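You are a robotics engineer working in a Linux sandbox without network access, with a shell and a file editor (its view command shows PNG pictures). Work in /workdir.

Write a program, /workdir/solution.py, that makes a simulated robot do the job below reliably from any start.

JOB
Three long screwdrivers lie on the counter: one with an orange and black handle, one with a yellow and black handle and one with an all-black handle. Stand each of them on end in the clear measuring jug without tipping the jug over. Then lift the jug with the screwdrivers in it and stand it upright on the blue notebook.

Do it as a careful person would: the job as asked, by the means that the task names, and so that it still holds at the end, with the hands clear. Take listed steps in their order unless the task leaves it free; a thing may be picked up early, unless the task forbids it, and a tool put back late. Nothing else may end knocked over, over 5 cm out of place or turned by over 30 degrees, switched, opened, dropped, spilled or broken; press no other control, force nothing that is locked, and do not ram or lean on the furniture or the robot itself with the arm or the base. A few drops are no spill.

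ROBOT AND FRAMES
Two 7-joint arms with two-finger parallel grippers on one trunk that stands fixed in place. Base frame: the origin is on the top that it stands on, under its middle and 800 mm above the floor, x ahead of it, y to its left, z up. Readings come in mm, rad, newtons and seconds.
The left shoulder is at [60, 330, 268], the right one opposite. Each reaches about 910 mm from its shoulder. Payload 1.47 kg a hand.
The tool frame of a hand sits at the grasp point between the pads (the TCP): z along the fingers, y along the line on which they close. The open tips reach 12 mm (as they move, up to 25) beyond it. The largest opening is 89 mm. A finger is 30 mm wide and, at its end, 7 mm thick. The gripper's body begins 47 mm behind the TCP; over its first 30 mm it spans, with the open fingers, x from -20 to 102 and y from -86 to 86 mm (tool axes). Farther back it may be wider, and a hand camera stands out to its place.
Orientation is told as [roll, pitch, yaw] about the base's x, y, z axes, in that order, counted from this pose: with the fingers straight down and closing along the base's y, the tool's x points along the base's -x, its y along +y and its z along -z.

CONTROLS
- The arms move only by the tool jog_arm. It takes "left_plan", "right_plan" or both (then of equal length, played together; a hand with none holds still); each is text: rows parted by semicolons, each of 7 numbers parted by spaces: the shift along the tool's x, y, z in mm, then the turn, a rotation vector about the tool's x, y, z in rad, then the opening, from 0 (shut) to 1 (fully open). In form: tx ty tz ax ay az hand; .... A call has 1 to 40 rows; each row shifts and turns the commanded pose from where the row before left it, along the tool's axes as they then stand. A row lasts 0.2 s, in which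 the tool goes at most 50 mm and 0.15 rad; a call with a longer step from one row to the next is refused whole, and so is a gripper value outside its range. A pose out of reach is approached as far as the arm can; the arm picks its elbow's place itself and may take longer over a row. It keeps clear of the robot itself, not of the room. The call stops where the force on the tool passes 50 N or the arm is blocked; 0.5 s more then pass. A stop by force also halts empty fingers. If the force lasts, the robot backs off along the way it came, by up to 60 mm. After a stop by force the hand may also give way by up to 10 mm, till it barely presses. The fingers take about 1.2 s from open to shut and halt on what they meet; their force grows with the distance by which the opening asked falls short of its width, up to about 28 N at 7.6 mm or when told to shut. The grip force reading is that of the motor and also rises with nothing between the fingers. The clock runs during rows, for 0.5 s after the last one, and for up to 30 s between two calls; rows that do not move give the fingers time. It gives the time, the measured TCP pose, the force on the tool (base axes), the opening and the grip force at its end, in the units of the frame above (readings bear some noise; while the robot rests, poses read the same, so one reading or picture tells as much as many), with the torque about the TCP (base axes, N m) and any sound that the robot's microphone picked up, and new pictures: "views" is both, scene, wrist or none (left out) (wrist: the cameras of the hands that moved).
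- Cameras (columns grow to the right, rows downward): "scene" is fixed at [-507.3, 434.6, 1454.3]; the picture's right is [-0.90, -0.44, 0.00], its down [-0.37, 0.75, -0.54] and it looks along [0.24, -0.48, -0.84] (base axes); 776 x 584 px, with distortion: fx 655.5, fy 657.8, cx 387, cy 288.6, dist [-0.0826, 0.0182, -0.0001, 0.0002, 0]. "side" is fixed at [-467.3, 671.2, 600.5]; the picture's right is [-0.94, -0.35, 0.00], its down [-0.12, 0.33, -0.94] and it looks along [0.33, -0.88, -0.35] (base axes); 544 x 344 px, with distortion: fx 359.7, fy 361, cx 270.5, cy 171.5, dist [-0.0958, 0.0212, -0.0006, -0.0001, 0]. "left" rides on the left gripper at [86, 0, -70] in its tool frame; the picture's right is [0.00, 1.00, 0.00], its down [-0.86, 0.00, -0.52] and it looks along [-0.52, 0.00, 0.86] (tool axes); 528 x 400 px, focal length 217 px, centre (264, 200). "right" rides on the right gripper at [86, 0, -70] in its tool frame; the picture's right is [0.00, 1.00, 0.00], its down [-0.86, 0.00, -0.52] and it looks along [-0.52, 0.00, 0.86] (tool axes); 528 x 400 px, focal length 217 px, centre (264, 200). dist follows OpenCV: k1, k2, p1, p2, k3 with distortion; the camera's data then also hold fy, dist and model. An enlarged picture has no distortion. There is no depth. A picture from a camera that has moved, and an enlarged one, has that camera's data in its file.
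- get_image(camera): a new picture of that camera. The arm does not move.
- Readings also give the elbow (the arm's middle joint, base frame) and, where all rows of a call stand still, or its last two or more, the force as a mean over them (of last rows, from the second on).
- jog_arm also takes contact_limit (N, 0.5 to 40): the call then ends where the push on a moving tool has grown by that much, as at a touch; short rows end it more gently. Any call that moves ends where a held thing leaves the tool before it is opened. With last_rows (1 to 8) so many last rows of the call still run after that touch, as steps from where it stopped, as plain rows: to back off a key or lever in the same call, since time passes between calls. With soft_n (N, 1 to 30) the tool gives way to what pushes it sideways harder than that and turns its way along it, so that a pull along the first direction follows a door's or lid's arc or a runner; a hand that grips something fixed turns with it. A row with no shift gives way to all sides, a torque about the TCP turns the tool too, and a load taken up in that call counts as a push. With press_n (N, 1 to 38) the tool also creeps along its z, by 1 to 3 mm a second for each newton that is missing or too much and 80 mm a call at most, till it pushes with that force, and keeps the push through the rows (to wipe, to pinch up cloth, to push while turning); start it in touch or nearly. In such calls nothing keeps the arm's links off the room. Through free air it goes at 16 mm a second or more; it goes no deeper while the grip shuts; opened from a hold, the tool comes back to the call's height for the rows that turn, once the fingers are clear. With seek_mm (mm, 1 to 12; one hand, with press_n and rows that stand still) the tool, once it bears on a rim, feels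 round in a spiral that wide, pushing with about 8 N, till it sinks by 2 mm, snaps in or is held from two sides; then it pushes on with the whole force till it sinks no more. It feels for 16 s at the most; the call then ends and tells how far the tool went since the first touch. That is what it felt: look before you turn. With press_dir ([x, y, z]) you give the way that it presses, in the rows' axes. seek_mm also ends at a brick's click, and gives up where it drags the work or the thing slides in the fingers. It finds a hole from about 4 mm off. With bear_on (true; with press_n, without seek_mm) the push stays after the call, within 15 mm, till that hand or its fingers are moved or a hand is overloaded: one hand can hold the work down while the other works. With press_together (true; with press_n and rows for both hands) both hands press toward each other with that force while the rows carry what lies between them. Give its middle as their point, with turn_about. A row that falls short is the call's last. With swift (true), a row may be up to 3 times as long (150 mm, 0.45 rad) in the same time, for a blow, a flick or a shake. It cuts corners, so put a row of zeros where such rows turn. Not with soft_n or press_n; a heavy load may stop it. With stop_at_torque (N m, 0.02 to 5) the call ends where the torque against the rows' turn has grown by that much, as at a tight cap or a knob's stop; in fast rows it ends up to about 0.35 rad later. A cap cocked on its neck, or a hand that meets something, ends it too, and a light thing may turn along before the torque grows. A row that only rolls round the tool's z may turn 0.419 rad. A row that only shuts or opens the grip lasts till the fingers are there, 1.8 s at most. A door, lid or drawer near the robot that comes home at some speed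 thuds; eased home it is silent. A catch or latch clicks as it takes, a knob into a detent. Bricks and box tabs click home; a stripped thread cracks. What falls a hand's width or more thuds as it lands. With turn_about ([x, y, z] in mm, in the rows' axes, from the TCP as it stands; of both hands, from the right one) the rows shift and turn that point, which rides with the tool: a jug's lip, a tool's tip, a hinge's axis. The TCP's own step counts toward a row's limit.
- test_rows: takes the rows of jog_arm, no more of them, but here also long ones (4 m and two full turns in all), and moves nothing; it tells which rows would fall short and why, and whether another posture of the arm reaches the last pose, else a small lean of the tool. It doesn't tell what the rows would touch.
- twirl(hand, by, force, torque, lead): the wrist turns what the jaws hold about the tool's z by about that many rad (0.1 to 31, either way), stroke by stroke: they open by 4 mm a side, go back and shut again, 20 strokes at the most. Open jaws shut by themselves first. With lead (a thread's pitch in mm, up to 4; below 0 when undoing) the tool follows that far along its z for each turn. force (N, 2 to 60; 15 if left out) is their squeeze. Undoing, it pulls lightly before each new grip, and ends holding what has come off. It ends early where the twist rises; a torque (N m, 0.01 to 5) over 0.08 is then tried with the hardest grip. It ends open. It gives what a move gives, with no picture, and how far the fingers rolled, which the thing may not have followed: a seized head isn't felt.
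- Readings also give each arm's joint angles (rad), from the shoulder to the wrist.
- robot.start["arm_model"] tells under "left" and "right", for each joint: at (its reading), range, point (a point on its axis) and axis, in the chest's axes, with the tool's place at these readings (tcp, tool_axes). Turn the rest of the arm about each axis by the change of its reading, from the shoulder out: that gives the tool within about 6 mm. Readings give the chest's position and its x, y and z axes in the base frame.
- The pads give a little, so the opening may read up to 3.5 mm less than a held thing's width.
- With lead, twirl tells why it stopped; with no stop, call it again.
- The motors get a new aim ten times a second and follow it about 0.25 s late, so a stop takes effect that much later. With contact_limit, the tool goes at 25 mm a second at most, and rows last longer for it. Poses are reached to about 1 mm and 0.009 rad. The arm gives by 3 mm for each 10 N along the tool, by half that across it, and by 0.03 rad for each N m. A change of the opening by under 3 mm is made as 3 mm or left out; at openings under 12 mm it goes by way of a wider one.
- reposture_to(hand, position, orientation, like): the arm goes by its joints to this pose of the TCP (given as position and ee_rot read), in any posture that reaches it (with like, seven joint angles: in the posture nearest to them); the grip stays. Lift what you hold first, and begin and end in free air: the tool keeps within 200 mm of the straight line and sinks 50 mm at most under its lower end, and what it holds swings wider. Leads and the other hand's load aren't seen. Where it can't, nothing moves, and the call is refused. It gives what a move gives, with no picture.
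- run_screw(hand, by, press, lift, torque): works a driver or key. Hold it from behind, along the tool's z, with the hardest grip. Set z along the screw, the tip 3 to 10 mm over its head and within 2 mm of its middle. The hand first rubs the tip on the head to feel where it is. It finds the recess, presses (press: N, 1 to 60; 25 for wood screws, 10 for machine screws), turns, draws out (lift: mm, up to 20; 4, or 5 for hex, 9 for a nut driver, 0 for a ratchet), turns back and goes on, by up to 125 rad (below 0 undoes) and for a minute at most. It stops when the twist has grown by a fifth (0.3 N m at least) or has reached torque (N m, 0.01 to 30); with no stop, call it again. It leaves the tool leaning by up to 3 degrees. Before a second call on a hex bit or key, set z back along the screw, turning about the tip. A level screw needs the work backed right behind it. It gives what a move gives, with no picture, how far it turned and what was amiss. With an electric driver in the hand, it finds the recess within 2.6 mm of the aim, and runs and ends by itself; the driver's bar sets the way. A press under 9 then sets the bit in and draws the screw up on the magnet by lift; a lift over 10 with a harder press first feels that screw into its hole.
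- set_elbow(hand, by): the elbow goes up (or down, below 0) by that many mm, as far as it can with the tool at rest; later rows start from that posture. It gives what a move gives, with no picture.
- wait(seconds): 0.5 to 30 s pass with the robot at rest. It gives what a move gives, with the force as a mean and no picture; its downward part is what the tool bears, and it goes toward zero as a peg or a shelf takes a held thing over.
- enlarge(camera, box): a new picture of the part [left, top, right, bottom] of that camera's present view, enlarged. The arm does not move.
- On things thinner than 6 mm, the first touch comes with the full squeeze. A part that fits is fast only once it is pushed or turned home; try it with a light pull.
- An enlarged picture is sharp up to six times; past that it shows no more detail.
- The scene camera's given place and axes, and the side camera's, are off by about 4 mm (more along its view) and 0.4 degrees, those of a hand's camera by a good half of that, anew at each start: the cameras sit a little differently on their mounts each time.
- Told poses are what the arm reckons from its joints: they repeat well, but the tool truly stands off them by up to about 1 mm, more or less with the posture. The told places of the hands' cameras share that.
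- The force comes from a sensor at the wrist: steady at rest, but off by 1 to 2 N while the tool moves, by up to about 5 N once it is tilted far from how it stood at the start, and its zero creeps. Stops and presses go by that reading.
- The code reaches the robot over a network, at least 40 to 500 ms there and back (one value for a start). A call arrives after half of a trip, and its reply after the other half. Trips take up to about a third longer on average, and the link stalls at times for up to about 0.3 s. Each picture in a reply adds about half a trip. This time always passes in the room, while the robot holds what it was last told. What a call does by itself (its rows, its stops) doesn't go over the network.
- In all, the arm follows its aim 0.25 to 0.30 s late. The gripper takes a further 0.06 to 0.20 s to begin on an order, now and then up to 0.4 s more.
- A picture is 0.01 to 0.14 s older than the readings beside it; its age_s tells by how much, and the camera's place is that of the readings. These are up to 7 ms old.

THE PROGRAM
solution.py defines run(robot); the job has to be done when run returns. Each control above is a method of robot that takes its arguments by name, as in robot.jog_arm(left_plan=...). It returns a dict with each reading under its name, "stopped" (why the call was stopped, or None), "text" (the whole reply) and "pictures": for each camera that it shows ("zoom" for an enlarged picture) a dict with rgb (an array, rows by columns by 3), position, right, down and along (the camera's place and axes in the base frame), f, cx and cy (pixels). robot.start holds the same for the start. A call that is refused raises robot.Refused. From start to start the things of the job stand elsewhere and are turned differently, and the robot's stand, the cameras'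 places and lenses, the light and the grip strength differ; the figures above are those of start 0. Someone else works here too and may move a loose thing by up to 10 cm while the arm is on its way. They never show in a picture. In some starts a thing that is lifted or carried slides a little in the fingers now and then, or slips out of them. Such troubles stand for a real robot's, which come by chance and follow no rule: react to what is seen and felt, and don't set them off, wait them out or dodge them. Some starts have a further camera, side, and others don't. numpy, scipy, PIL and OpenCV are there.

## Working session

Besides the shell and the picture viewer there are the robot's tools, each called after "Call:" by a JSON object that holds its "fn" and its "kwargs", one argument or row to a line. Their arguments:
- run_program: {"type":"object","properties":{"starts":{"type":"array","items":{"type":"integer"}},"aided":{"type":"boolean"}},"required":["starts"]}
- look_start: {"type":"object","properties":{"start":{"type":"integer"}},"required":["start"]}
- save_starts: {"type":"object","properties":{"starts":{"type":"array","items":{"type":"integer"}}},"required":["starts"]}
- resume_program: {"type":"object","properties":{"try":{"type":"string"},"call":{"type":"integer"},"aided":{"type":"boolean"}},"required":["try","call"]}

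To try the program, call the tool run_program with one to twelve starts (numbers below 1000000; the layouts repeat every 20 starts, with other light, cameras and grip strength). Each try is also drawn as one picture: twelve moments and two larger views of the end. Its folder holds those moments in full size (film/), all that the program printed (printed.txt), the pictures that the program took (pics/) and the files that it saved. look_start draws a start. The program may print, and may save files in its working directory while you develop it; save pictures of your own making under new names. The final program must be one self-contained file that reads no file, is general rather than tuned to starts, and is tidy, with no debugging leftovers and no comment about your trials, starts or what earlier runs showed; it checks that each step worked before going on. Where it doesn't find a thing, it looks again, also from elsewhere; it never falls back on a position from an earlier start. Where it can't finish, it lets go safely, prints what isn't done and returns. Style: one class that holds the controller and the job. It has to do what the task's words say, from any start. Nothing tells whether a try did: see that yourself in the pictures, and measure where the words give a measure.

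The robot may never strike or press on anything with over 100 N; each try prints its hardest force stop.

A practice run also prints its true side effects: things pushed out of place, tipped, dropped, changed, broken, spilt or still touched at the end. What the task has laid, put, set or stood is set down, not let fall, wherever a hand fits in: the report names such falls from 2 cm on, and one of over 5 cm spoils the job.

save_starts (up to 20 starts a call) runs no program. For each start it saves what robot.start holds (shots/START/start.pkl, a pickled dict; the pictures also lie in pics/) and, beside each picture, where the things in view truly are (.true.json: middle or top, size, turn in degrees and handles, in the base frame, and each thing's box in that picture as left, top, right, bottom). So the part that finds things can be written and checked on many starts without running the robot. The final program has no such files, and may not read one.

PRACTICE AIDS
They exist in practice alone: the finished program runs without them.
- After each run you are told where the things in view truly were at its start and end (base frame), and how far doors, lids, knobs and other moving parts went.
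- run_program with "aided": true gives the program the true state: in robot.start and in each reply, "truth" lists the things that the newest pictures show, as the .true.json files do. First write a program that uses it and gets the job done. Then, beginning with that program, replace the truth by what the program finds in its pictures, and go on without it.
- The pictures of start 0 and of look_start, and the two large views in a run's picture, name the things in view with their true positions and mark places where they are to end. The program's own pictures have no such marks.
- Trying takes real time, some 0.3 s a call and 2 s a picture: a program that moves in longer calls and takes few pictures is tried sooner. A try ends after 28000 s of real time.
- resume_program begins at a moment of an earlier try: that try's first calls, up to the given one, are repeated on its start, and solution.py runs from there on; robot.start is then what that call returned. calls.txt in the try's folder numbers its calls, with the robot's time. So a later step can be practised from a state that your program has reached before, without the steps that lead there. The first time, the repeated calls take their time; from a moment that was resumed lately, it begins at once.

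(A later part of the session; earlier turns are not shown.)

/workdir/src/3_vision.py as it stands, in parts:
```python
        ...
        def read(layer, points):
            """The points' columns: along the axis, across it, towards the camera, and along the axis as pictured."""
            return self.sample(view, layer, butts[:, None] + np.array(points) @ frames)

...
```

```bash
cd /workdir && cat src/4_job.py src/5_tail.py
```

```text
    # ------------------------------------------------------------------ looking

    def place_of(self, thing):
        if thing in self.lying:
            return self.lying[thing][0] + 70 * self.lying[thing][1]
        known = {"jug": self.jug, "notebook": self.notebook}.get(thing)
        return None if known is None else np.r_[known[:2], 0]

    def on_notebook(self, place, margin):
        """Whether a place lies over the notebook, at least a margin from its edges."""
        if self.notebook is None:
            return False
        axes = heading(self.notebook[2] + np.array([0, np.pi / 2]))[:, :2]
        return bool((np.abs(axes @ (place[:2] - self.notebook[:2])) < NOTEBOOK_HALF - margin).all())

    def spot_jug(self, view, near, radius, step):
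        feet = (0.0, NOTEBOOK_TOP) if self.on_notebook(near, -radius) else (0.0,)
        fits = [self.find_jug(view, near, radius, foot, step) for foot in feet]
        score, jug = max(fits, key=lambda fit: fit[0])
        return score, fits[-1 if self.on_notebook(jug, -20) else 0][1]

    def set_jug(self, jug):
        """Take a new pose for the jug; what stands in it goes along."""
        if self.jug is not None:
            change = self.jug_pose(jug) @ np.linalg.inv(self.jug_pose(self.jug))
            self.standing = {name: carried(change, driver) for name, driver in self.standing.items()}
        self.jug = jug

    def survey(self, views):
        """Note where the things lie in these pictures, and update the map. Returns what a hand's camera saw."""
        for view in views:
            self.carve(view)
        if self.extent is None:
            raise RuntimeError("the counter is not in sight")
        seen = set()
        for view in views:
            close = "dist" not in view
            fits = {name: self.find_lying(view, name) for name in DRIVERS
                    if name not in self.standing and not (self.held and self.held[1] == name)}
            for name, (score, driver) in fits.items():
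                moved = name not in self.lying or np.linalg.norm(driver[0] - self.lying[name][0]) > 30
                if score > SEEN_DRIVER and name not in seen and (close or moved):
                    self.lying[name] = driver
                    seen |= {name} if close else set()
            score, notebook = self.find_notebook(view)
            moved = self.notebook is None or np.linalg.norm(notebook[:2] - self.notebook[:2]) > 35
            if score > SEEN_NOTEBOOK and "notebook" not in seen and (close or moved):
                self.notebook = notebook
                seen |= {"notebook"} if close else set()
            score, jug = self.spot_jug(view, self.extent.mean(0), np.ptp(self.extent, axis=0).max() / 2, 2.0)
            moved = self.jug is None or np.linalg.norm(jug[:2] - self.jug[:2]) > (10 if close else 25)
            if score > SEEN_JUG and "jug" not in seen:
                self.set_jug(jug if moved else self.jug)
                seen |= {"jug"} if close else set()
        self.update_map()
        return seen

    def look_at(self, hand, point, distance, aslant=False):
        """Hold the hand's camera over a point, if asked from some side, and take a picture."""
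        leans, sides, turns = lattice((0.3, 0.6) if aslant else (0, 0.3, 0.6), *[np.arange(8) * np.pi / 4] * 2).T
        sights = unit(leans[:, None] * heading(sides) - UP)
        camera = make_pose(CAMERA_IN_TOOL, [-0.25, 0, 1], [1, 0, 0])
        poses = make_pose(point - distance * sights, sights, heading(turns + sides / 8)) @ np.linalg.inv(camera)
        spheres = self.tool_spheres(hand)
        clearance = self.tool_clearance(hand, poses, spheres)
        costs = np.where(clearance > 15, 3 * leans + ramp(clearance, 50, 15), np.inf)
        costs += self.random.random(len(costs)) * (1.5 if aslant else 0.8)
        self.travel_to_best(hand, self.ranked(hand, poses[:, None], costs, spheres))
        return self.snap(hand)

    def search_spots(self):
        """Places on the counter to look at, from the middle of the work outwards."""
        spots = self.cells[::22, ::22][self.counter[::22, ::22]]
        return list(spots[np.argsort(np.linalg.norm(spots - self.focus, axis=1))])

    def inspect(self, hand, thing):
        """Look at a thing from above until it is seen well. If it is not where it was, search for it."""
        spots, misses = self.search_spots(), 0
        for _ in range(10):
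            place = self.place_of(thing)
            if place is None or misses > 1:
                place = spots.pop(0) if spots else self.focus
            try:
                view = self.look_at(hand, place, 400 if thing == "jug" or misses > 1 else 330, aslant=misses == 1)
            except NoWay:
                misses += 1
                continue
            seen = self.survey([view, self.snap("scene")])
            now = self.place_of(thing)
            if thing in seen and np.linalg.norm(now - place) < 120:
                return view
            misses = 0 if now is not None and misses < 2 and np.linalg.norm(now - place) > 30 or thing in seen else misses + 1
        raise RuntimeError(f"the {thing} is not found")

    def inspect_jug(self, hand, names):
        """Measure the jug from above, and note which of the named screwdrivers stand in it."""
        found = {}
        for attempt in range(3):
            view = self.look_at(hand, self.place_of("jug"), 400, aslant=True) if attempt else self.inspect(hand, "jug")
            view = self.close_up(hand, view, self.place_of("jug") + JUG_HEIGHT * UP, 125)
            score, jug = self.spot_jug(view, self.jug, 25, 1.0)
            if score > SEEN_JUG:
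                self.set_jug(jug)
            for name in set(names) - set(found):
                score, driver = self.find_standing(view, name)
                if score > SEEN_STANDING:
                    found[name] = driver
            if len(found) == len(names):
                break
        self.standing = found
        score, jug = self.jug_in_scene(30)
        if score > SEEN_JUG:
            self.scene_error = jug[:2] - self.jug[:2]
        self.update_map()

    def jug_in_scene(self, radius):
        scene = self.robot.start["pictures"]["scene"]
        view = self.close_up("scene", scene, self.place_of("jug") + 80 * UP, radius + 120)
        return self.spot_jug(view, self.jug, radius, 1.5)

    def check_jug_in_place(self, hand):
        score, jug = self.spot_jug(self.snap(hand), self.jug, 120, 1.5)
        if score < SEEN_JUG:
            score, jug = self.jug_in_scene(120)
            jug[:2] -= self.scene_error
        if score > SEEN_JUG and np.linalg.norm(jug[:2] - self.jug[:2]) > 10:
            self.set_jug(jug)
            raise RuntimeError("the jug has moved")

    # ------------------------------------------------------------------ choosing and parking a hand

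    def take_hand(self, places, choice):
        """Choose a hand that reaches the places, and move the other one out of the way."""
        places = [place for place in places if place is not None] or [self.focus]
        reach = {hand: max(np.linalg.norm((place - self.arms[hand]["shoulder"])[:2]) for place in places) for hand in HANDS}
        hands = sorted(HANDS, key=reach.get)
        hand = hands[choice % 2] if reach[hands[1]] < 750 else hands[0]
        self.park(HANDS[hand == "left"])
        return hand

    def park(self, hand):
        shoulder, other = self.arms[hand]["shoulder"], self.arms[HANDS[hand == "left"]]["shoulder"]
        busy = [self.place_of(thing) for thing in (*DRIVERS, "jug", "notebook")] + [self.focus, other]
        busy = np.array([place[:2] for place in busy if place is not None])

        def room(poses):
            return np.linalg.norm(poses[..., None, :2, 3] - busy, axis=-1).min(-1)

        sides, turns = lattice(np.arange(16) * np.pi / 8, np.arange(4) * np.pi / 2).T
        poses = make_pose(shoulder + 300 * heading(sides) + 130 * UP, -UP, heading(sides + turns))
        spheres = self.tool_spheres(hand)
        wanted = min(room(poses).max(), 600)
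        if room(self.pose(hand)) < wanted - 120:
            costs = np.where(self.tool_clearance(hand, poses, spheres) > 60, 4 * ramp(room(poses), wanted, 0), np.inf)
            self.travel_to_best(hand, self.ranked(hand, poses[:, None], costs, spheres, count=24))

    # ------------------------------------------------------------------ the screwdrivers

    def grasps(self, hand, name, view):
        """Ways to take a lying screwdriver: legs (above, at it, lifted), their costs and the hand's openings."""
        butt, axis = self.lying[name]
        across, near_butt = np.cross(UP, axis), DRIVERS[name]["station"]
        slants, stations, flips, gaps, draws = lattice(np.radians((52, 62, 72, 81, 90, 105, 120)), near_butt + np.array(
            [-7, 0, 7, 22, 36]), (1, -1), PICK_GAPS, (0, 50, -50)).T
        sweep = lattice(np.arange(-21, 22, 3), np.r_[-42:-19:3, 21:43:3]) @ np.array([axis, across])
        middles = butt + stations[:, None] * axis
        cable = self.sample(view, "shine", middles[:, None] * [1, 1, 0] + 4 * UP + sweep).max(1) > 0.5
        heights = np.where(cable, 9.0, 4.0) + 24 * np.sin(slants) + 15 * np.abs(np.cos(slants))
        pointing = np.cos(slants)[:, None] * axis - np.sin(slants)[:, None] * UP
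        poses = make_pose(middles - pointing * ((heights - LYING_HEIGHT) / np.sin(slants))[:, None], pointing,
                          flips[:, None] * axis)
        lifts = HOVER * UP - draws[:, None] * axis
        legs = np.stack([shifted(poses, lifts * share) for share in (1, 0.6, 0.3, 0)], 1)
        clearance = np.zeros(len(legs))
        for gap in PICK_GAPS:
            clearance[gaps == gap] = self.tool_clearance(hand, legs[gaps == gap], self.hand_spheres(gap), (name,), True).min(1)
        lifted = self.driver_spheres(name, self.lying[name]) + np.insert(lifts[:, None, None] * np.linspace(
            0.2, 1, 6)[:, None, None], 3, 0, -1)
        snag = self.room_gaps(hand, lifted, (name,), True).min((1, 2))
        costs = (2 * np.abs(slants - np.radians(70)) + np.abs(stations - near_butt) / 20 + 0.6 * cable
                 + 0.7 * (gaps < PICK_GAPS[0]) + np.abs(draws) / 100 + 2 * ramp(clearance, 20, 0) + 3 * ramp(snag, 10, -10))
        return legs, np.where(clearance > 2, costs, np.inf), gaps

    def pick_up(self, hand, name):
        self.set_opening(hand, FULL_GAP)
        view = self.inspect(hand, name)
        legs, costs, gaps = self.grasps(hand, name, view)
        options = self.ranked(hand, legs, costs, self.hand_spheres(PICK_GAPS[0]), travel=0.2)
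        for rank, (_, index, _) in enumerate(options[:8]):
            if self.insertions(hand, name, carried(np.linalg.inv(legs[index, -1]), self.lying[name]), 16)[1]:
                options.insert(0, options.pop(rank))
                break
        index = self.travel_to_best(hand, options)
        self.set_opening(hand, gaps[index])
        above, grasp = legs[index, 0], legs[index, -1]
        try:
            self.check_driver_in_place(hand, name)
            if self.glide(hand, [above, legs[index, 2]]) or self.glide(hand, [grasp], step=4, touch=5):
                raise RuntimeError(f"the hand meets something at the {name} screwdriver")
            self.check_driver_in_place(hand, name)
            self.set_opening(hand, 0.0)
            if not self.is_gripping(hand):
                raise RuntimeError(f"the {name} screwdriver is not between the fingers")
        except RuntimeError:
            self.set_opening(hand, gaps[index])
            self.glide(hand, [above])
            raise
        driver = carried(np.linalg.inv(grasp), self.lying.pop(name))
        self.held, self.load[hand] = (hand, name, driver), self.driver_spheres(name, driver)
        self.glide(hand, [above], step=12)

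    def check_driver_in_place(self, hand, name):
        butt, axis = self.lying[name]
        view = self.snap(hand)
        score, found = self.find_lying(view, name, butt + 50 * axis, 130)
        shown = self.sample(view, "seen", butt + np.arange(10, 101, 10)[:, None] * axis).mean() > 0.9
        if np.linalg.norm(found[0] + 50 * found[1] - butt - 50 * axis) > 9 and (score > SEEN_DRIVER or shown):
            raise RuntimeError(f"the {name} screwdriver has moved")

    def is_gripping(self, hand):
        return 24 < self.gap(hand) < 37

    def check_grip(self):
        hand, name, _ = self.held
        if not self.is_gripping(hand):
            self.let_go(hand, FULL_GAP)
            raise RuntimeError(f"the {name} screwdriver has slipped out")

    def let_go(self, hand, gap):
        self.held, self.load[hand] = None, NO_SPHERES
        self.set_opening(hand, gap)

    def crowding(self, sides):
        """The cost of letting one more handle lean on these sides of the rim, a part of which must stay free."""
        taken = [bearing(butt - self.place_of("jug")) for butt, _ in self.standing.values()]
        pinches = self.jug[2] + np.radians(np.r_[40:131:10, -130:-39:10])
        free = np.min([angle_between(pinches, side) for side in np.broadcast_arrays(sides[:, None], *taken)], 0).max(1)
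        wanted = np.radians((150, 100, 90)[len(taken)])
        return (4 * ramp(free, wanted, wanted - 0.8) + ramp(angle_between(sides, self.jug[2] + np.pi), 0.8, 0.4)
                + sum(3 * ramp(angle_between(sides, side), 1.15, 0.6) for side in taken))

    def insertions(self, hand, name, held, count=40):
        """Ways to stand a held screwdriver in the jug: legs (from above down to the floor), and their ranking."""
        circle, foot = np.arange(24) * np.pi / 12, self.jug_pose(self.jug)[:3, 3]
        sides, skews, leans, spins = lattice(circle, (-12, 0, 12), (8, 24), circle).T
        outward = heading(sides)
        aside = skews[:, None] * np.cross(UP, outward)
        tips = foot + JUG_FLOOR * UP - 25 * outward + aside
        axes = unit(tips - (foot + JUG_HEIGHT * UP + leans[:, None] * outward + aside / 2))
        in_hand = make_pose(held[0] + DRIVERS[name]["length"] * held[1], held[1], UP)
        poses = make_pose(tips, axes, heading(sides + spins)) @ np.linalg.inv(in_hand)
        reaching = angle_between(sides + spins, bearing(foot - self.arms[hand]["shoulder"]))
        fingers = self.tool_clearance(hand, poses, self.hand_spheres(RELEASE_GAP))
        costs = (self.crowding(sides - skews / 40) + 0.3 * angle_between(spins, 0) + np.abs(skews) / 40 + (24 - leans) / 30
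                 + 1.5 * ramp(reaching, 0.7, 2.5) + 3 * ramp(fingers, 14, 0) + 0.3 * self.random.random(len(poses)))
        keep = np.argsort(np.where(fingers > 1, costs, np.inf))[:min(500, (fingers > 1).sum())]
        if not len(keep):
            return None, []
        poses, axes, costs = poses[keep], axes[keep], costs[keep]
        legs = np.stack([shifted(poses, 20 * UP - back * axes) for back in (160, 120, 80, 40, 0)] + [poses], 1)
        handle, shaft = np.split(self.driver_spheres(name, held), [HANDLE_SPHERES])
        spheres = np.vstack([self.hand_spheres(34), handle])
        clearance = np.minimum(self.tool_clearance(hand, legs, spheres).min(1), self.tool_clearance(
            hand, shifted(poses, 15 * UP - 45 * poses[:, :3, 2]), self.hand_spheres(RELEASE_GAP)))
        brushing = self.room_gaps(hand, placed(legs, shaft), low=True).min((1, 2))
        costs += 2 * ramp(clearance, 10, 0) + 2.5 * ramp(brushing, 5, -8)
        costs[(clearance < 1) | (brushing < -6)] = np.inf
        return legs, self.ranked(hand, legs, costs, np.vstack([spheres, shaft]), count, 0.2)

    def stand_in_jug(self):
        hand, name, held = self.held
        self.check_grip()
        legs, options = self.insertions(hand, name, held)
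        if not options:
            self.lay_down()
            raise RuntimeError(f"the {name} screwdriver has to be taken anew")
        leg = legs[self.travel_to_best(hand, options)]
        self.check_grip()
        self.check_jug_in_place(hand)
        if self.glide(hand, [leg[0], leg[-2]], step=8, touch=4):
            self.glide(hand, [leg[0]])
            raise RuntimeError(f"the {name} screwdriver meets something above the jug's floor")
        self.glide(hand, [shifted(leg[-1], -12 * UP)], step=2, touch=1.5)
        pose = self.pose(hand)
        self.let_go(hand, RELEASE_GAP)
        self.standing[name] = carried(pose, held)
        clear = shifted(pose, 15 * UP - 45 * pose[:3, 2])
        self.glide(hand, [shifted(pose, 3 * UP), clear, shifted(clear, 50 * UP - 25 * pose[:3, 2])], step=10)
        self.inspect_jug(hand, list(self.standing))
        if name not in self.standing:
            raise RuntimeError(f"the {name} screwdriver is not seen in the jug")

    def lay_down(self):
        """Lay the held screwdriver on a free part of the counter, well away from the arm's base."""
        hand, name, held = self.held
        spots = self.cells[::5, ::5][self.counter[::5, ::5]]
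        reach = np.linalg.norm((spots - self.arms[hand]["shoulder"])[:, :2], axis=1)
        spots = spots[(reach > 220) & (reach < 520)]
        room = self.room_gaps(hand, np.insert(spots + 20 * UP, 3, 0, -1), low=True)
        inner = np.minimum(spots[:, :2] - self.extent[0], self.extent[1] - spots[:, :2]).min(1)
        spots = spots[np.argsort(np.linalg.norm(spots - self.focus, axis=1) / 10 - np.minimum(np.minimum(room, inner), 170))[:12]]
        index, turns = lattice(range(len(spots)), np.arange(12) * np.pi / 6).T
        in_hand = make_pose(held[0] + 70 * held[1], held[1], UP)
        poses = make_pose(spots[index.astype(int)] + LYING_HEIGHT * UP, heading(turns), -UP) @ np.linalg.inv(in_hand)
        legs = np.stack([shifted(poses, height * UP) for height in (HOVER, 25, 0)], 1)
        spheres = np.vstack([self.hand_spheres(PICK_GAPS[0]), self.load[hand]])
        clearance = self.tool_clearance(hand, legs, spheres, low=True).min(1)
        costs = np.where(clearance > 10, index / 10 + 2 * ramp(clearance, 50, 10), np.inf)
        leg = legs[self.travel_to_best(hand, self.ranked(hand, legs, costs, spheres))]
        self.glide(hand, leg[:2], step=15)
        self.glide(hand, [shifted(leg[2], -4 * UP)], step=2, touch=2)
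        self.lying[name] = carried(self.pose(hand), held)
        self.let_go(hand, PICK_GAPS[0])
        self.glide(hand, leg[:1])

    # ------------------------------------------------------------------ the jug

    def pinches(self, hand):
        """Ways to pinch the jug's wall: poses and costs."""
        sides, tilts, flips = lattice(np.arange(36) * np.pi / 18, (0, -0.3, 0.3, -0.55, 0.55), (1, -1)).T
        outward, foot = heading(sides), self.jug_pose(self.jug)[:3, 3]
        along_rim, up_wall = np.cross(UP, outward), unit(UP + outward * (RIM_RADIUS - FOOT_RADIUS) / JUG_HEIGHT)
        pointing = np.sin(tilts)[:, None] * along_rim - np.cos(tilts)[:, None] * up_wall
        poses = make_pose(foot + (RIM_RADIUS - 1) * outward + JUG_HEIGHT * UP - PINCH_DEPTH * up_wall
                          - pointing * 8 * np.abs(tilts)[:, None], pointing, flips[:, None] * along_rim)
        ways = np.stack([shifted(poses, height * up_wall) for height in (0, 20, 45, 70)], 1)
        clearance = self.tool_clearance(hand, ways, self.hand_spheres(PINCH_GAP)).min(1)
        weights = sum((butt + 70 * axis - foot) / 5 for butt, axis in self.standing.values())
        handle_side = angle_between(sides, self.jug[2])
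        costs = 2 * np.abs(tilts) + 4 * ramp(clearance, 9, 0) + np.abs(along_rim @ weights) / 10
        costs += 2 * ramp(handle_side, np.radians(45), np.radians(30)) + 4 * ramp(handle_side, np.radians(125), np.radians(155))
        return ways[:, [3, 0]], np.where(clearance > 1, costs, np.inf)

    def carries(self, hand, pinch):
        """Ways to carry the jug from a pinch to the notebook: legs (lifted, ..., set down) and costs."""
        start = self.jug_pose(self.jug)
        turns, along, across, bows = lattice(np.radians(np.arange(-150, 151, 30)), (-12, 0, 12), (-30, 0, 30), (0, -130, 130)).T
        middles = (np.r_[self.notebook[:2], NOTEBOOK_TOP] + along[:, None] * heading(self.notebook[2])
                   + across[:, None] * heading(self.notebook[2] + np.pi / 2))
        way = (middles - start[:3, 3]) * [1, 1, 0]
        bends = bows[:, None] * np.cross(UP, unit(way))
        jugs = [make_pose(start[:3, 3] * [1, 1, 0] + CARRY_HEIGHT * UP + share * way + np.sin(share * np.pi) * bends, UP,
                          heading(self.jug[2] + share * turns)) for share in np.linspace(0, 1, 7)]
        legs = np.stack(jugs + [make_pose(middles, UP, heading(self.jug[2] + turns))], 1) @ np.linalg.inv(start) @ pinch
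        spheres = np.vstack([self.hand_spheres(PINCH_GAP), placed(np.linalg.inv(pinch), self.jug_spheres())])
        clearance = self.tool_clearance(hand, legs, spheres, ("jug",), True)
        clearance = np.minimum(clearance[:, 1:].min(1) - np.minimum(clearance[:, 0] - 8, 0), 30)
        costs = 0.5 * np.abs(turns) + np.abs(along) / 12 + np.abs(across) / 40 + np.abs(bows) / 100 + 3 * ramp(clearance, 30, 0)
        return legs, np.where(clearance > 4, costs, np.inf)

    def move_jug(self, hand):
        self.set_opening(hand, FULL_GAP)
        self.inspect(hand, "notebook")
        self.inspect_jug(hand, list(self.standing))
        if len(self.standing) < len(DRIVERS):
            raise RuntimeError("not all screwdrivers are seen in the jug")
        ways, pinch_costs = self.pinches(hand)
        legs, costs = [], []
        for index in np.argsort(pinch_costs)[:min(40, np.isfinite(pinch_costs).sum())]:
            carries, carry_costs = self.carries(hand, ways[index, 1])
            for best in np.argsort(carry_costs)[:12]:
                legs.append([*ways[index], *carries[best], shifted(carries[best, -1], 70 * UP)])
                costs.append(pinch_costs[index] + carry_costs[best])
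        if not legs:
            raise NoWay("the jug's rim is nowhere free")
        self.set_opening(hand, PINCH_GAP)
        leg = legs[self.travel_to_best(hand, self.ranked(hand, np.array(legs), np.array(costs), self.hand_spheres(PINCH_GAP), 80, 0.2))]
        self.check_jug_in_place(hand)
        jug = np.linalg.inv(leg[1]) @ self.jug_pose(self.jug)
        try:
            if self.glide(hand, leg[:2], step=5, touch=2.5):
                raise RuntimeError("the fingers meet the jug's rim")
            self.carry_jug(hand, leg[2:-2])
        finally:
            now = self.pose(hand) @ jug
            if self.opening[hand] == 0:
                self.set_jug(np.array([*now[:2, 3], bearing(now[:3, 0]), NOTEBOOK_TOP * self.on_notebook(now[:3, 3], 0)]))
            self.set_opening(hand, PINCH_GAP)
            self.glide(hand, [shifted(self.pose(hand), 75 * unit(now[:3, 2] - 0.07 * unit(now[:3, 3] - self.pose(hand)[:3, 3])))], step=10)

    def carry_jug(self, hand, way):
        """Shut the fingers on the wall, carry the jug along the poses, and stand it down wherever the way ends."""
        empty = self.borne_weight(hand)
        self.set_opening(hand, 0.0)
        try:
            stopped = self.glide(hand, way[:1], step=5)
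            weight = self.borne_weight(hand) - empty
            if stopped or weight < 2.0:
                raise RuntimeError("the jug does not come up")
            if self.glide(hand, way[1:], step=12):
                raise RuntimeError("the jug has slipped or met something")
        finally:
            weight = self.borne_weight(hand) - empty
            if weight > 1.0:
                self.glide(hand, [shifted(self.pose(hand), -(CARRY_HEIGHT + 3) * UP)], step=1.5, touch=weight)

    # ------------------------------------------------------------------ the job

    def not_done(self):
        missing = [f"the {name} screwdriver does not stand in the jug" for name in DRIVERS if name not in self.standing]
        if self.jug is None or not self.on_notebook(self.jug, FOOT_RADIUS + 2):
            missing.append("the jug does not stand on the notebook")
        return missing

    def next_task(self):
        """The screwdriver that is next, or the jug: first those that gave least trouble, then those nearest the jug."""
        def order(name):
            place, jug = self.place_of(name), self.place_of("jug")
            return self.setbacks[name] // 2, np.inf if place is None or jug is None else np.linalg.norm(place - jug)

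        waiting = [name for name in DRIVERS if name not in self.standing]
        return self.held[1] if self.held else min(waiting, key=order, default="jug")

    def do_task(self, task):
        choice = self.setbacks[task] // 2
        if task == "jug":
            hand = self.take_hand([self.place_of("jug"), self.place_of("notebook")], choice)
            self.move_jug(hand)
            self.set_opening(hand, FULL_GAP)
            self.inspect_jug(hand, list(self.standing))
            return
        if not self.held:
            hand = self.take_hand([self.place_of(task), self.place_of("jug")], choice)
            if not self.standing:
                self.inspect_jug(hand, [])
            self.pick_up(hand, task)
        elif self.is_gripping(self.held[0]):
            self.inspect_jug(self.held[0], list(self.standing))
        self.stand_in_jug()

    def run(self):
        pictures = self.robot.start["pictures"]
        self.survey([self.study(pictures[camera]) for camera in (*HANDS, "scene")])
        while self.not_done() and max(self.setbacks.values()) < 7:
            task = self.next_task()
            try:
                self.do_task(task)
            except (RuntimeError, self.robot.Refused) as trouble:
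                print(f"Setback: {trouble}.")
                self.setbacks[task] += 1
        if self.held:
            self.lay_down()
        print("Not done: " + "; ".join(self.not_done()) + "." if self.not_done() else "Done.")


def run(robot):
    ScrewdriverJob(robot).run()
```

```bash
cd /workdir && cat dev/devtail.py dev/pv.py dev/build.sh dev/vt.py; ls runs; ls runs/006_start0 | head -30
```

```text
import pickle, sys, time, traceback
np.set_printoptions(precision=1, suppress=True, linewidth=200)
TN = {'orange': 'cross screwdriver', 'yellow': 'flat screwdriver', 'black': 'nut driver'}


class Dev(ScrewdriverJob):
    def __init__(s, robot):
        s.logf = open('log.txt', 'w'); s.n = 0; s.T = {}; s.metas = []; s.fresh = set()
        super().__init__(robot); s.note(robot.start)

    def log(s, *a):
        print(*a, file=s.logf, flush=True)

    def note(s, rep):
        if rep.get('truth'):
            s.fresh = {t['name'] for t in rep['truth']}
            s.T.update({t['name']: t for t in rep['truth']})

    def tdriver(s, n):
        t = s.T[TN[n]]; c = np.array(t['centre'], float); d = unit(c - np.array(t['handles'][0]))
        return c - d * DRIVERS[n]['length'] / 2, d

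    def tjug(s):
        t = s.T['measuring jug']; y = np.radians(t['yaw'])
        return np.array([t['centre'][0] - 15 * np.cos(y), t['centre'][1] - 15 * np.sin(y), y, t['foot_top_z'][0]])

    def derr(s, n, d):
        if TN[n] not in s.T: return ''
        B, A = s.tdriver(n); L = DRIVERS[n]['length']
        return '[%s grip %s tip %s %s]' % (n, (B + 50 * A - d[0] - 50 * d[1]).round(), (B + L * A - d[0] - L * d[1]).round(), '' if TN[n] in s.fresh else 'old')

    def jerr(s, j):
        if 'measuring jug' not in s.T: return ''
        J = s.tjug(); return '[jug %s yaw %.0f z %.0f/%.0f tilt %s]' % ((J[:2] - j[:2]).round(), np.degrees(angle_between(J[2], j[2])), j[3], J[3], s.T['measuring jug']['tilt'])

    def call(s, control, **k):
        s.n += 1
        chain = [f.name for f in traceback.extract_stack()[:-1] if f.name not in ('call', 'play', 'run', 'do_task', 'travel', 'travel_to_best', 'snap')]
        try:
            rep = super().call(control, **k)
        except s.robot.Refused as e:
            s.log(s.n, control, 'REFUSED', str(e)[:300]); raise
        s.note(rep)
        h = k.get('hand') or ('left' if 'left_plan' in k else 'right' if 'right_plan' in k else None)
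        if h:
            x = ' dq %.2f' % np.abs(s.joints(h) - k['like']).max() if 'like' in k else ' rows %d lim %s' % (k[h + '_plan'].count(';') + 1, k.get('contact_limit'))
            s.log(s.n, control[:3], h[0], '/'.join(chain[-2:]), s.pose(h)[:3, 3].round(), 'gap', s.gap(h), 'F', rep[h + '_wrist_force'], 'T', rep[h + '_torque'], x, ('STOP ' + rep['stopped'][:160]) if rep['stopped'] else '', rep.get('sound') or '')
        elif control == 'wait':
            s.log(s.n, 'wait', rep['left_wrist_force'], rep['left_torque'], rep['right_wrist_force'], rep['right_torque'])
        for c, p in (rep.get('pictures') or {}).items():
            pickle.dump(dict(pic={**p, 'rgb': cv2.imencode('.png', p['rgb'])[1]}, why=chain[-2:], cam=k.get('camera'), T=s.T, fresh=s.fresh,
                             readings={a: b for a, b in s.readings.items() if a not in ('pictures', 'truth', 'text')},
                             lying=s.lying, standing=s.standing, jug=s.jug, notebook=s.notebook, held=s.held, extent=s.extent), open('v%03d.pkl' % s.n, 'wb'))
        return rep

    def survey(s, views):
        seen = super().survey(views)
        s.log('   survey', s.n, sorted(seen), *[s.derr(*i) for i in s.lying.items()], s.jerr(s.jug) if s.jug is not None else 'nojug',
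              'nb', None if s.notebook is None or 'notebook' not in s.T else (s.T['notebook']['centre'][:2] - s.notebook[:2]).round(), [round(w[1]) for w in s.walls])
        return seen

    def find_standing(s, view, name):
        r = super().find_standing(view, name); tip = r[1][0] + DRIVERS[name]['length'] * r[1][1]
        s.log('   standing', s.n, '%.2f' % r[0], s.derr(name, r[1]), 'side %.0f lean %.0f tip %s' % (np.degrees(bearing(r[1][0] - s.place_of('jug'))), np.degrees(np.arccos(-r[1][1][2])), (tip[:2] - s.jug[:2]).round())); return r

    def inspect_jug(s, hand, names):
        super().inspect_jug(hand, names); s.log('   in jug', list(s.standing))

    def find_lying(s, view, name, near=UP, radius=np.inf):
        r = super().find_lying(view, name, near, radius)
        if radius < 1e4: s.log('   lying', s.n, '%.2f' % r[0], s.derr(name, r[1]), 'vs belief', s.derr(name, s.lying[name]) if name in s.lying else '')
        return r

    def spot_jug(s, view, near, radius, step):
        r = super().spot_jug(view, near, radius, step)
        if radius < 200: s.log('   jug', s.n, sys._getframe(1).f_code.co_name, '%.2f' % r[0], s.jerr(r[1]))
        return r

    def check_jug_in_place(s, hand):
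        try: super().check_jug_in_place(hand)
        finally:
            if s.held and s.T:
                s.call('get_image', camera='scene')
                d = carried(s.pose(hand), s.held[2]); s.log('   held', s.derr(s.held[1], d))
                if TN[s.held[1]] in s.T: s.log('   in tool', *carried(np.linalg.inv(s.pose(hand)), s.tdriver(s.held[1]))[0].round(), (carried(np.linalg.inv(s.pose(hand)), s.tdriver(s.held[1]))[1] * 100).round(), 'belief', s.held[2][0].round(), (s.held[2][1] * 100).round())

    def travel_to_best(s, hand, options):
        s.log('   plan', sys._getframe(1).f_code.co_name, len(options), [round(float(o[0]), 1) for o in options[:3]])
        return super().travel_to_best(hand, options)

    def do_task(s, task):
        s.log('TASK', task, s.n)
        try: super().do_task(task)
        except Exception as e:
            s.log('SETBACK', repr(e)); raise


def run(robot):
    t = time.time(); job = Dev(robot); job.run(); print('calls', job.n, 'clock', job.readings['clock'], 'real %.0f' % (time.time() - t))
import sys,glob; sys.path.insert(0,'/workdir/dev')
from vt import *
m=module(('1_head','2_motion','3_vision','4_job'))
def rdir(run): return glob.glob('/workdir/runs/%03d_*'%int(run))[0]
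def load(run,n):
    d=pickle.load(open(rdir(run)+'/v%03d.pkl'%int(n),'rb')); d['pic']['rgb']=cv2.imdecode(d['pic']['rgb'],1)
    st=dict(S(int(rdir(run).split('start')[1].split('_')[0])%20))
    if 'arm_model' in d['readings']: st.update({k:d['readings'][k] for k in('arm_model','chest position')})
    j=m.ScrewdriverJob(R(st)); j.readings.update(d['readings'])
    for k in ('lying','standing','jug','notebook','held','extent'): setattr(j,k,d[k])
    j.counter=((j.cells[...,:2]>=j.extent[0])&(j.cells[...,:2]<=j.extent[1])).all(-1)
    return j,j.study(d['pic']),d
def draw(j,v,im,n,dr,col=(0,255,0)):
    L=m.DRIVERS[n]['length']; b,a=dr; ac=m.unit(np.cross(a,v['position']-b)); s=np.array(m.HANDLE_PROFILE[0]+[106,L]); r=np.array(m.HANDLE_PROFILE[1]+[3,3])
    P=np.vstack([b+s[:,None]*a+r[:,None]*ac,(b+s[:,None]*a-r[:,None]*ac)[::-1]]); cv2.polylines(im,[np.clip(j.project(v,P),-3000,3000).round().astype(np.int32)],True,col,1)
def drawjug(j,v,im,jug,col=(255,255,0)):
    a=np.linspace(-np.pi,np.pi,61); r=59+11.8*np.exp(-(a/.3)**2); P=m.heading(a+jug[2]+np.pi)*r[:,None]+[jug[0],jug[1],jug[3]+145]
    for p in j.project(v,P)[::2]: cv2.circle(im,tuple(np.clip(p,-99,9999).round().astype(int).tolist()),1,col,-1)
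if __name__=='__main__':
    ims=[]; run=sys.argv[1]
    for n in sys.argv[2:]:
        if ':' in n: run,n=n.split(':')
        j,v,d=load(run,n.rstrip('p')); im=paint(v) if n.endswith('p') else np.ascontiguousarray(v['rgb'][...,::-1]); txt=''
        if 'inspect_jug' in d['why'] and j.jug is not None:
            sc,jug=j.spot_jug(v,j.jug,25,1.); drawjug(j,v,im,jug); txt+='J%.2f'%sc; j.jug=jug
            for nm in j.standing:
                sc,dr=j.find_standing(v,nm); draw(j,v,im,nm,dr); txt+=' %s%.2f'%(nm[0],sc)
        else:
            for nm,dr in {**j.lying,**j.standing}.items(): draw(j,v,im,nm,dr)
            if j.jug is not None: drawjug(j,v,im,j.jug)
        if j.held: draw(j,v,im,j.held[1],m.carried(j.pose(j.held[0]),j.held[2]),(255,0,255))
        cv2.putText(im,'%s:%s %s'%(run,n,txt),(4,16),0,.55,(255,255,255),2); ims.append(im)
    sheet(ims,min(4,len(ims)),480 if len(ims)>3 else 600,'/workdir/my/a.png')
cd /workdir; cat src/1_head.py src/2_motion.py src/3_vision.py src/4_job.py src/5_tail.py > solution.py
if [ "$1" = dev ]; then cat dev/devtail.py >> solution.py; fi
python -c "import ast;ast.parse(open('/workdir/solution.py').read())" && wc -l solution.py
import sys,json,pickle,time,types; sys.path.insert(0,'/workdir/dev')
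import numpy as np, cv2
from show import sheet
np.set_printoptions(precision=2,suppress=True,linewidth=200)
def module(parts=('1_head','2_motion','3_vision')):
    m=types.ModuleType('sol'); exec(compile(''.join(open(f'/workdir/src/{p}.py').read() for p in parts),'sol','exec'),m.__dict__); return m
S=lambda i: pickle.load(open(f'/workdir/shots/{i}/start.pkl','rb'))
def truth(i):
    T={}
    for c in ('scene','side','left','right'):
        try: T.update({t['name']:t for t in json.load(open(f'/workdir/shots/{i}/pics/000_{c}.true.json'))['things']})
        except FileNotFoundError: pass
    return T
NAMES={'orange':'cross screwdriver','yellow':'flat screwdriver','black':'nut driver'}
LEN={'orange':204,'yellow':214,'black':229}
def tdriver(T,n):
    t=T[NAMES[n]]; c=np.array(t['centre'],float); d=c-np.array(t['handles'][0]); d/=np.linalg.norm(d)
    if t['tilt']<10 and abs(d[2])<.2: y=np.radians(t['yaw']); d=np.array([np.cos(y),np.sin(y),0])
    return c-d*LEN[n]/2,d
def tjug(T):
    t=T['measuring jug']; y=np.radians(t['yaw']); return np.array([t['centre'][0]-15*np.cos(y),t['centre'][1]-15*np.sin(y),y,t['foot_top_z'][0]])
class R:
    class Refused(Exception): pass
    def __init__(s,st): s.start=st
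def paint(v):
    im=v['bare'][...,None]*[40,40,120]+v['orange'][...,None]*[0,128,255]+v['yellow'][...,None]*[0,255,255]+v['black'][...,None]*[255,255,255]+v['blue'][...,None]*[255,0,0]+(1-v['seen'][...,None])*v['rgb'][...,::-1]*[.2,.5,.2]
    return np.clip(im,0,255).astype(np.uint8)
if __name__=='__main__':
    m=module(); ims=[]
    for i in map(int,sys.argv[2:]):
        s=S(i); j=m.ScrewdriverJob(R(s)); t=time.time(); v=j.study(s['pictures'][sys.argv[1]]); ims.append(paint(v))
    print(time.time()-t); sheet(ims,4,480,'/workdir/my/a.png')
002_start9
003_start9
004_start9
005_start9
006_start0
006_start10
006_start12
006_start16
006_start19
006_start3
006_start6
006_start7
calls.txt
film
film.png
log.txt
pics
printed.txt
solution.py
v004.pkl
v005.pkl
v006.pkl
v007.pkl
v009.pkl
v010.pkl
v014.pkl
v017.pkl
v018.pkl
v019.pkl
v020.pkl
v023.pkl
v024.pkl
v027.pkl
v032.pkl
v033.pkl
v034.pkl
v035.pkl
v038.pkl
v039.pkl
v042.pkl
v045.pkl
v048.pkl
```

```bash
cd /workdir && python - <<'E'
import re
s=open('dev/pv.py').read()
s=s.replace("def rdir(run): return glob.glob('/workdir/runs/%03d_*'%int(run))[0]",
"def rdir(run):\n    r,_,k=str(run).partition('.')\n    return glob.glob('/workdir/runs/%03d_start%s'%(int(r),k or '*'))[0]")
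open('dev/pv.py','w').write(s)
E
for s in 3 6 19; do echo == $s; grep -E "TASK|SETBACK|STOP|standing|in jug" runs/006_start$s/log.txt | cut -c1-230 | head -60; done
```

```text
== 3
TASK orange 0
   in jug []
28 jog l stand_in_jug/glide [524. 420. 179.] gap 33.5 F [-0.1, -0.4, 0.2] T [0.0, -0.02, 0.03]  rows 16 lim 1.5 STOP stopped in row 9 (left hand): the force on the tool changed by as much as was asked; the commanded pose now lies 
   standing 34 0.61 [orange grip [-4.  4. -3.] tip [-21.   9.   7.] ] side -29 lean 27 tip [-26.  23.]
   in jug ['orange']
TASK yellow 35
54 jog l stand_in_jug/glide [515. 445. 263.] gap 34.0 F [-0.2, -0.1, -0.7] T [0.01, 0.03, -0.02]  rows 22 lim 4 STOP stopped in row 14 (left hand): the force on the tool changed by as much as was asked; the commanded pose now lies
SETBACK RuntimeError("the yellow screwdriver meets something above the jug's floor")
TASK yellow 55
   standing 60 0.17 [orange grip [-14.   7. -19.] tip [-78.  39.   7.] ] side -25 lean 6 tip [31. -7.]
   standing 63 0.70 [orange grip [-9.  3.  0.] tip [-24.  -0.   7.] ] side -30 lean 30 tip [-24.  29.]
   in jug ['orange']
69 jog l stand_in_jug/glide [507. 441. 284.] gap 33.5 F [0.0, 0.0, -0.6] T [0.01, 0.05, -0.05]  rows 21 lim 4 STOP stopped in row 11 (left hand): the force on the tool changed by as much as was asked; the commanded pose now lies o
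SETBACK RuntimeError("the yellow screwdriver meets something above the jug's floor")
TASK yellow 70
   standing 80 0.60 [orange grip [-8.  0.  1.] tip [-12.  15.   7.] ] side -21 lean 31 tip [-37.  15.]
   in jug ['orange']
89 jog l stand_in_jug/glide [504. 426. 182.] gap 33.5 F [-0.3, 0.0, -0.9] T [0.01, -0.02, 0.02]  rows 16 lim 1.5 STOP stopped in row 9 (left hand): the force on the tool changed by as much as was asked; the commanded pose now lies
   standing 96 0.18 [yellow grip [-21.  23.  -2.] tip [-29.  66.   4.] ] side -66 lean 2 tip [ 22. -34.]
   standing 96 0.35 [orange grip [-4.  3. -2.] tip [-23.   2.   8.] ] side -30 lean 29 tip [-24.  25.]
   standing 99 0.10 [yellow grip [-46.  10.  24.] tip [29.  9.  4.] ] side -27 lean 33 tip [-37.  26.]
   standing 102 0.09 [yellow grip [-42.   7.  22.] tip [29.  8.  4.] ] side -27 lean 31 tip [-36.  25.]
   in jug ['orange']
SETBACK RuntimeError('the yellow screwdriver is not seen in the jug')
TASK black 103
SETBACK RuntimeError('the black screwdriver has moved')
TASK black 115
SETBACK NoWay('the left arm finds no way')
TASK black 129
SETBACK RuntimeError('the black screwdriver is not between the fingers')
TASK black 145
SETBACK RuntimeError('the black screwdriver is not between the fingers')
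TASK yellow 161
SETBACK RuntimeError('the yellow is not found')
TASK black 196
SETBACK RuntimeError('the black screwdriver has moved')
TASK black 206
SETBACK RuntimeError('the black screwdriver has moved')
TASK yellow 217
SETBACK RuntimeError('the yellow is not found')
TASK yellow 253
SETBACK RuntimeError('the yellow is not found')
TASK black 287
SETBACK RuntimeError('the black screwdriver is not between the fingers')
== 6
TASK black 0
   in jug []
SETBACK RuntimeError('the black screwdriver has moved')
TASK black 18
   in jug []
44 jog l stand_in_jug/glide [538.  32. 202.] gap 33.5 F [-0.1, -0.3, -0.2] T [0.01, -0.09, 0.04]  rows 17 lim 1.5 STOP stopped in row 9 (left hand): the force on the tool changed by as much as was asked; the commanded pose now lie
   standing 50 0.61 [black grip [-394.  -95.  -47.] tip [-197. -207.  100.] ] side 17 lean 27 tip [-21.  -5.]
   in jug ['black']
TASK orange 51
78 jog r stand_in_jug/glide [508.   7. 184.] gap 33.1 F [0.8, 0.2, -0.4] T [0.1, -0.07, -0.05]  rows 17 lim 1.5 STOP stopped in row 11 (right hand): the force on the tool changed by as much as was asked; the commanded pose now lie
   standing 84 0.54 [orange grip [  7. -18. 288.] tip [   1. -125.  283.] ] side -55 lean 30 tip [-21.  32.]
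   standing 84 0.51 [black grip [ 1. -0.  6.] tip [ 2. -9.  7.] ] side 15 lean 26 tip [-24.   4.]
   in jug ['orange', 'black']
TASK yellow 85
112 jog l stand_in_jug/glide [506.  27. 181.] gap 33.1 F [-0.5, -0.7, -0.8] T [0.09, -0.04, 0.08]  rows 17 lim 1.5 STOP stopped in row 8 (left hand): the force on the tool changed by as much as was asked; the commanded pose now li
   standing 118 0.57 [black grip [-8. -2. -1.] tip [-24. -13.   6.] ] side 15 lean 19 tip [1. 8.]
   standing 118 0.34 [orange grip [-0.  3.  0.] tip [-19.   7.   8.] ] side -63 lean 30 tip [-5. 42.]
   standing 118 0.16 [yellow grip [-396.  -72.  -67.] tip [-239.  -67.  100.] ] side -105 lean 3 tip [ -0. -42.]
   standing 121 0.07 [yellow grip [-423.  -72.  -45.] tip [-242. -152.  100.] ] side -67 lean 30 tip [ 3. 44.]
   standing 124 0.17 [yellow grip [-366. -101.  -45.] tip [-276. -133.  100.] ] side -164 lean 30 tip [37. 25.]
   in jug ['black', 'orange']
SETBACK RuntimeError('the yellow screwdriver is not seen in the jug')
TASK yellow 125
SETBACK RuntimeError('the yellow is not found')
TASK yellow 160
SETBACK RuntimeError('the yellow is not found')
TASK yellow 199
SETBACK RuntimeError('the yellow is not found')
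TASK yellow 232
SETBACK RuntimeError('the yellow is not found')
TASK yellow 272
SETBACK RuntimeError('the yellow is not found')
TASK yellow 307
310 rep l take_hand/park [-142.  124.  554.] gap 88.6 F [0.1, 0.6, -0.2] T [-0.06, 0.03, 0.03]  dq 0.21 STOP stopped (right hand): the arm was blocked; the commanded pose is now the measured one 
SETBACK RuntimeError('stopped (right hand): the arm was blocked; the commanded pose is now the measured one')
== 19
TASK yellow 0
   in jug []
SETBACK RuntimeError('the yellow screwdriver has moved')
TASK yellow 17
   in jug []
SETBACK RuntimeError('the yellow screwdriver has moved')
TASK orange 33
   in jug []
SETBACK RuntimeError('the orange screwdriver has moved')
TASK orange 49
   in jug []
74 jog l stand_in_jug/glide [533. 315. 185.] gap 31.8 F [0.4, 0.1, 0.5] T [0.01, 0.06, -0.06]  rows 17 lim 1.5 STOP stopped in row 9 (left hand): the force on the tool changed by as much as was asked; the commanded pose now lies o
   standing 80 0.61 [orange grip [ 30. -23. 178.] tip [ 67. -49. 164.] ] side -27 lean 26 tip [-24.  22.]
   in jug ['orange']
TASK black 81
106 jog l stand_in_jug/glide [539. 380. 298.] gap 33.6 F [0.3, 0.4, -1.2] T [0.0, 0.02, -0.05]  rows 22 lim 4 STOP stopped in row 12 (left hand): the force on the tool changed by as much as was asked; the commanded pose now lies o
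SETBACK RuntimeError("the black screwdriver meets something above the jug's floor")
TASK black 107
   standing 112 0.34 [orange grip [-4.  0. -6.] tip [-11.  -1.  -3.] ] side -28 lean 26 tip [-22.  20.]
   in jug ['orange']
120 jog l stand_in_jug/glide [525. 349. 200.] gap 33.6 F [0.4, 0.4, 0.2] T [0.01, 0.03, -0.01]  rows 17 lim 1.5 STOP stopped in row 10 (left hand): the force on the tool changed by as much as was asked; the commanded pose now lies
   standing 126 0.70 [orange grip [-6.  4.  2.] tip [  1. -12.  -4.] ] side -29 lean 32 tip [-37.  18.]
   standing 126 0.58 [black grip [-2.  0. -1.] tip [-15. -15.   6.] ] side 72 lean 16 tip [-16.  20.]
   in jug ['orange', 'black']
TASK yellow 127
147 jog l stand_in_jug/glide [505. 275. 178.] gap 33.6 F [0.3, 0.7, 0.0] T [0.08, -0.09, -0.09]  rows 16 lim 1.5 STOP stopped in row 13 (left hand): the force on the tool changed by as much as was asked; the commanded pose now lie
   standing 154 0.67 [orange grip [-4. -1. -1.] tip [ 4.  2. -4.] ] side -22 lean 29 tip [-40.   2.]
   standing 154 0.76 [yellow grip [ -4.  -3. 186.] tip [-13. -34. 175.] ] side -126 lean 25 tip [-0. 32.]
   standing 154 0.72 [black grip [-2. -4.  0.] tip [-24.  -9.   6.] ] side 76 lean 17 tip [-7. 14.]
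   in jug ['orange', 'yellow', 'black']
TASK jug 155
   standing 163 0.69 [orange grip [-6.  1.  2.] tip [ 7.  3. -4.] ] side -21 lean 31 tip [-43.   2.]
   standing 163 0.74 [yellow grip [-0.  4.  3.] tip [  2. -12.  -4.] ] side -126 lean 31 tip [ 5. 42.]
   standing 163 0.70 [black grip [-2. -2. -1.] tip [-26. -11.   6.] ] side 77 lean 15 tip [-6. 16.]
   in jug ['orange', 'yellow', 'black']
175 jog l carry_jug/glide [532. 599. 147.] gap 5.2 F [0.2, 0.2, -2.6] T [-0.04, 0.05, 0.01]  rows 27 lim 4.5 STOP stopped in row 20 (left hand): the force on the tool changed by as much as was asked; the commanded pose now lies on
   standing 183 0.65 [orange grip [-6.  2.  1.] tip [ -0. -13.  -5.] ] side -25 lean 31 tip [-36.  17.]
   standing 183 0.59 [yellow grip [1. 1. 0.] tip [-14.   1.  -4.] ] side -134 lean 29 tip [19. 29.]
   standing 183 0.39 [black grip [39. 92. -7.] tip [-9. 31.  6.] ] side -133 lean 3 tip [-24. -27.]
   in jug ['orange', 'yellow', 'black']
```

```bash
cd /workdir && python dev/pv.py 6.3 96 99 102 6.6:118 121 124 6.19:183 6.3:60
```

```text
(no output)
```

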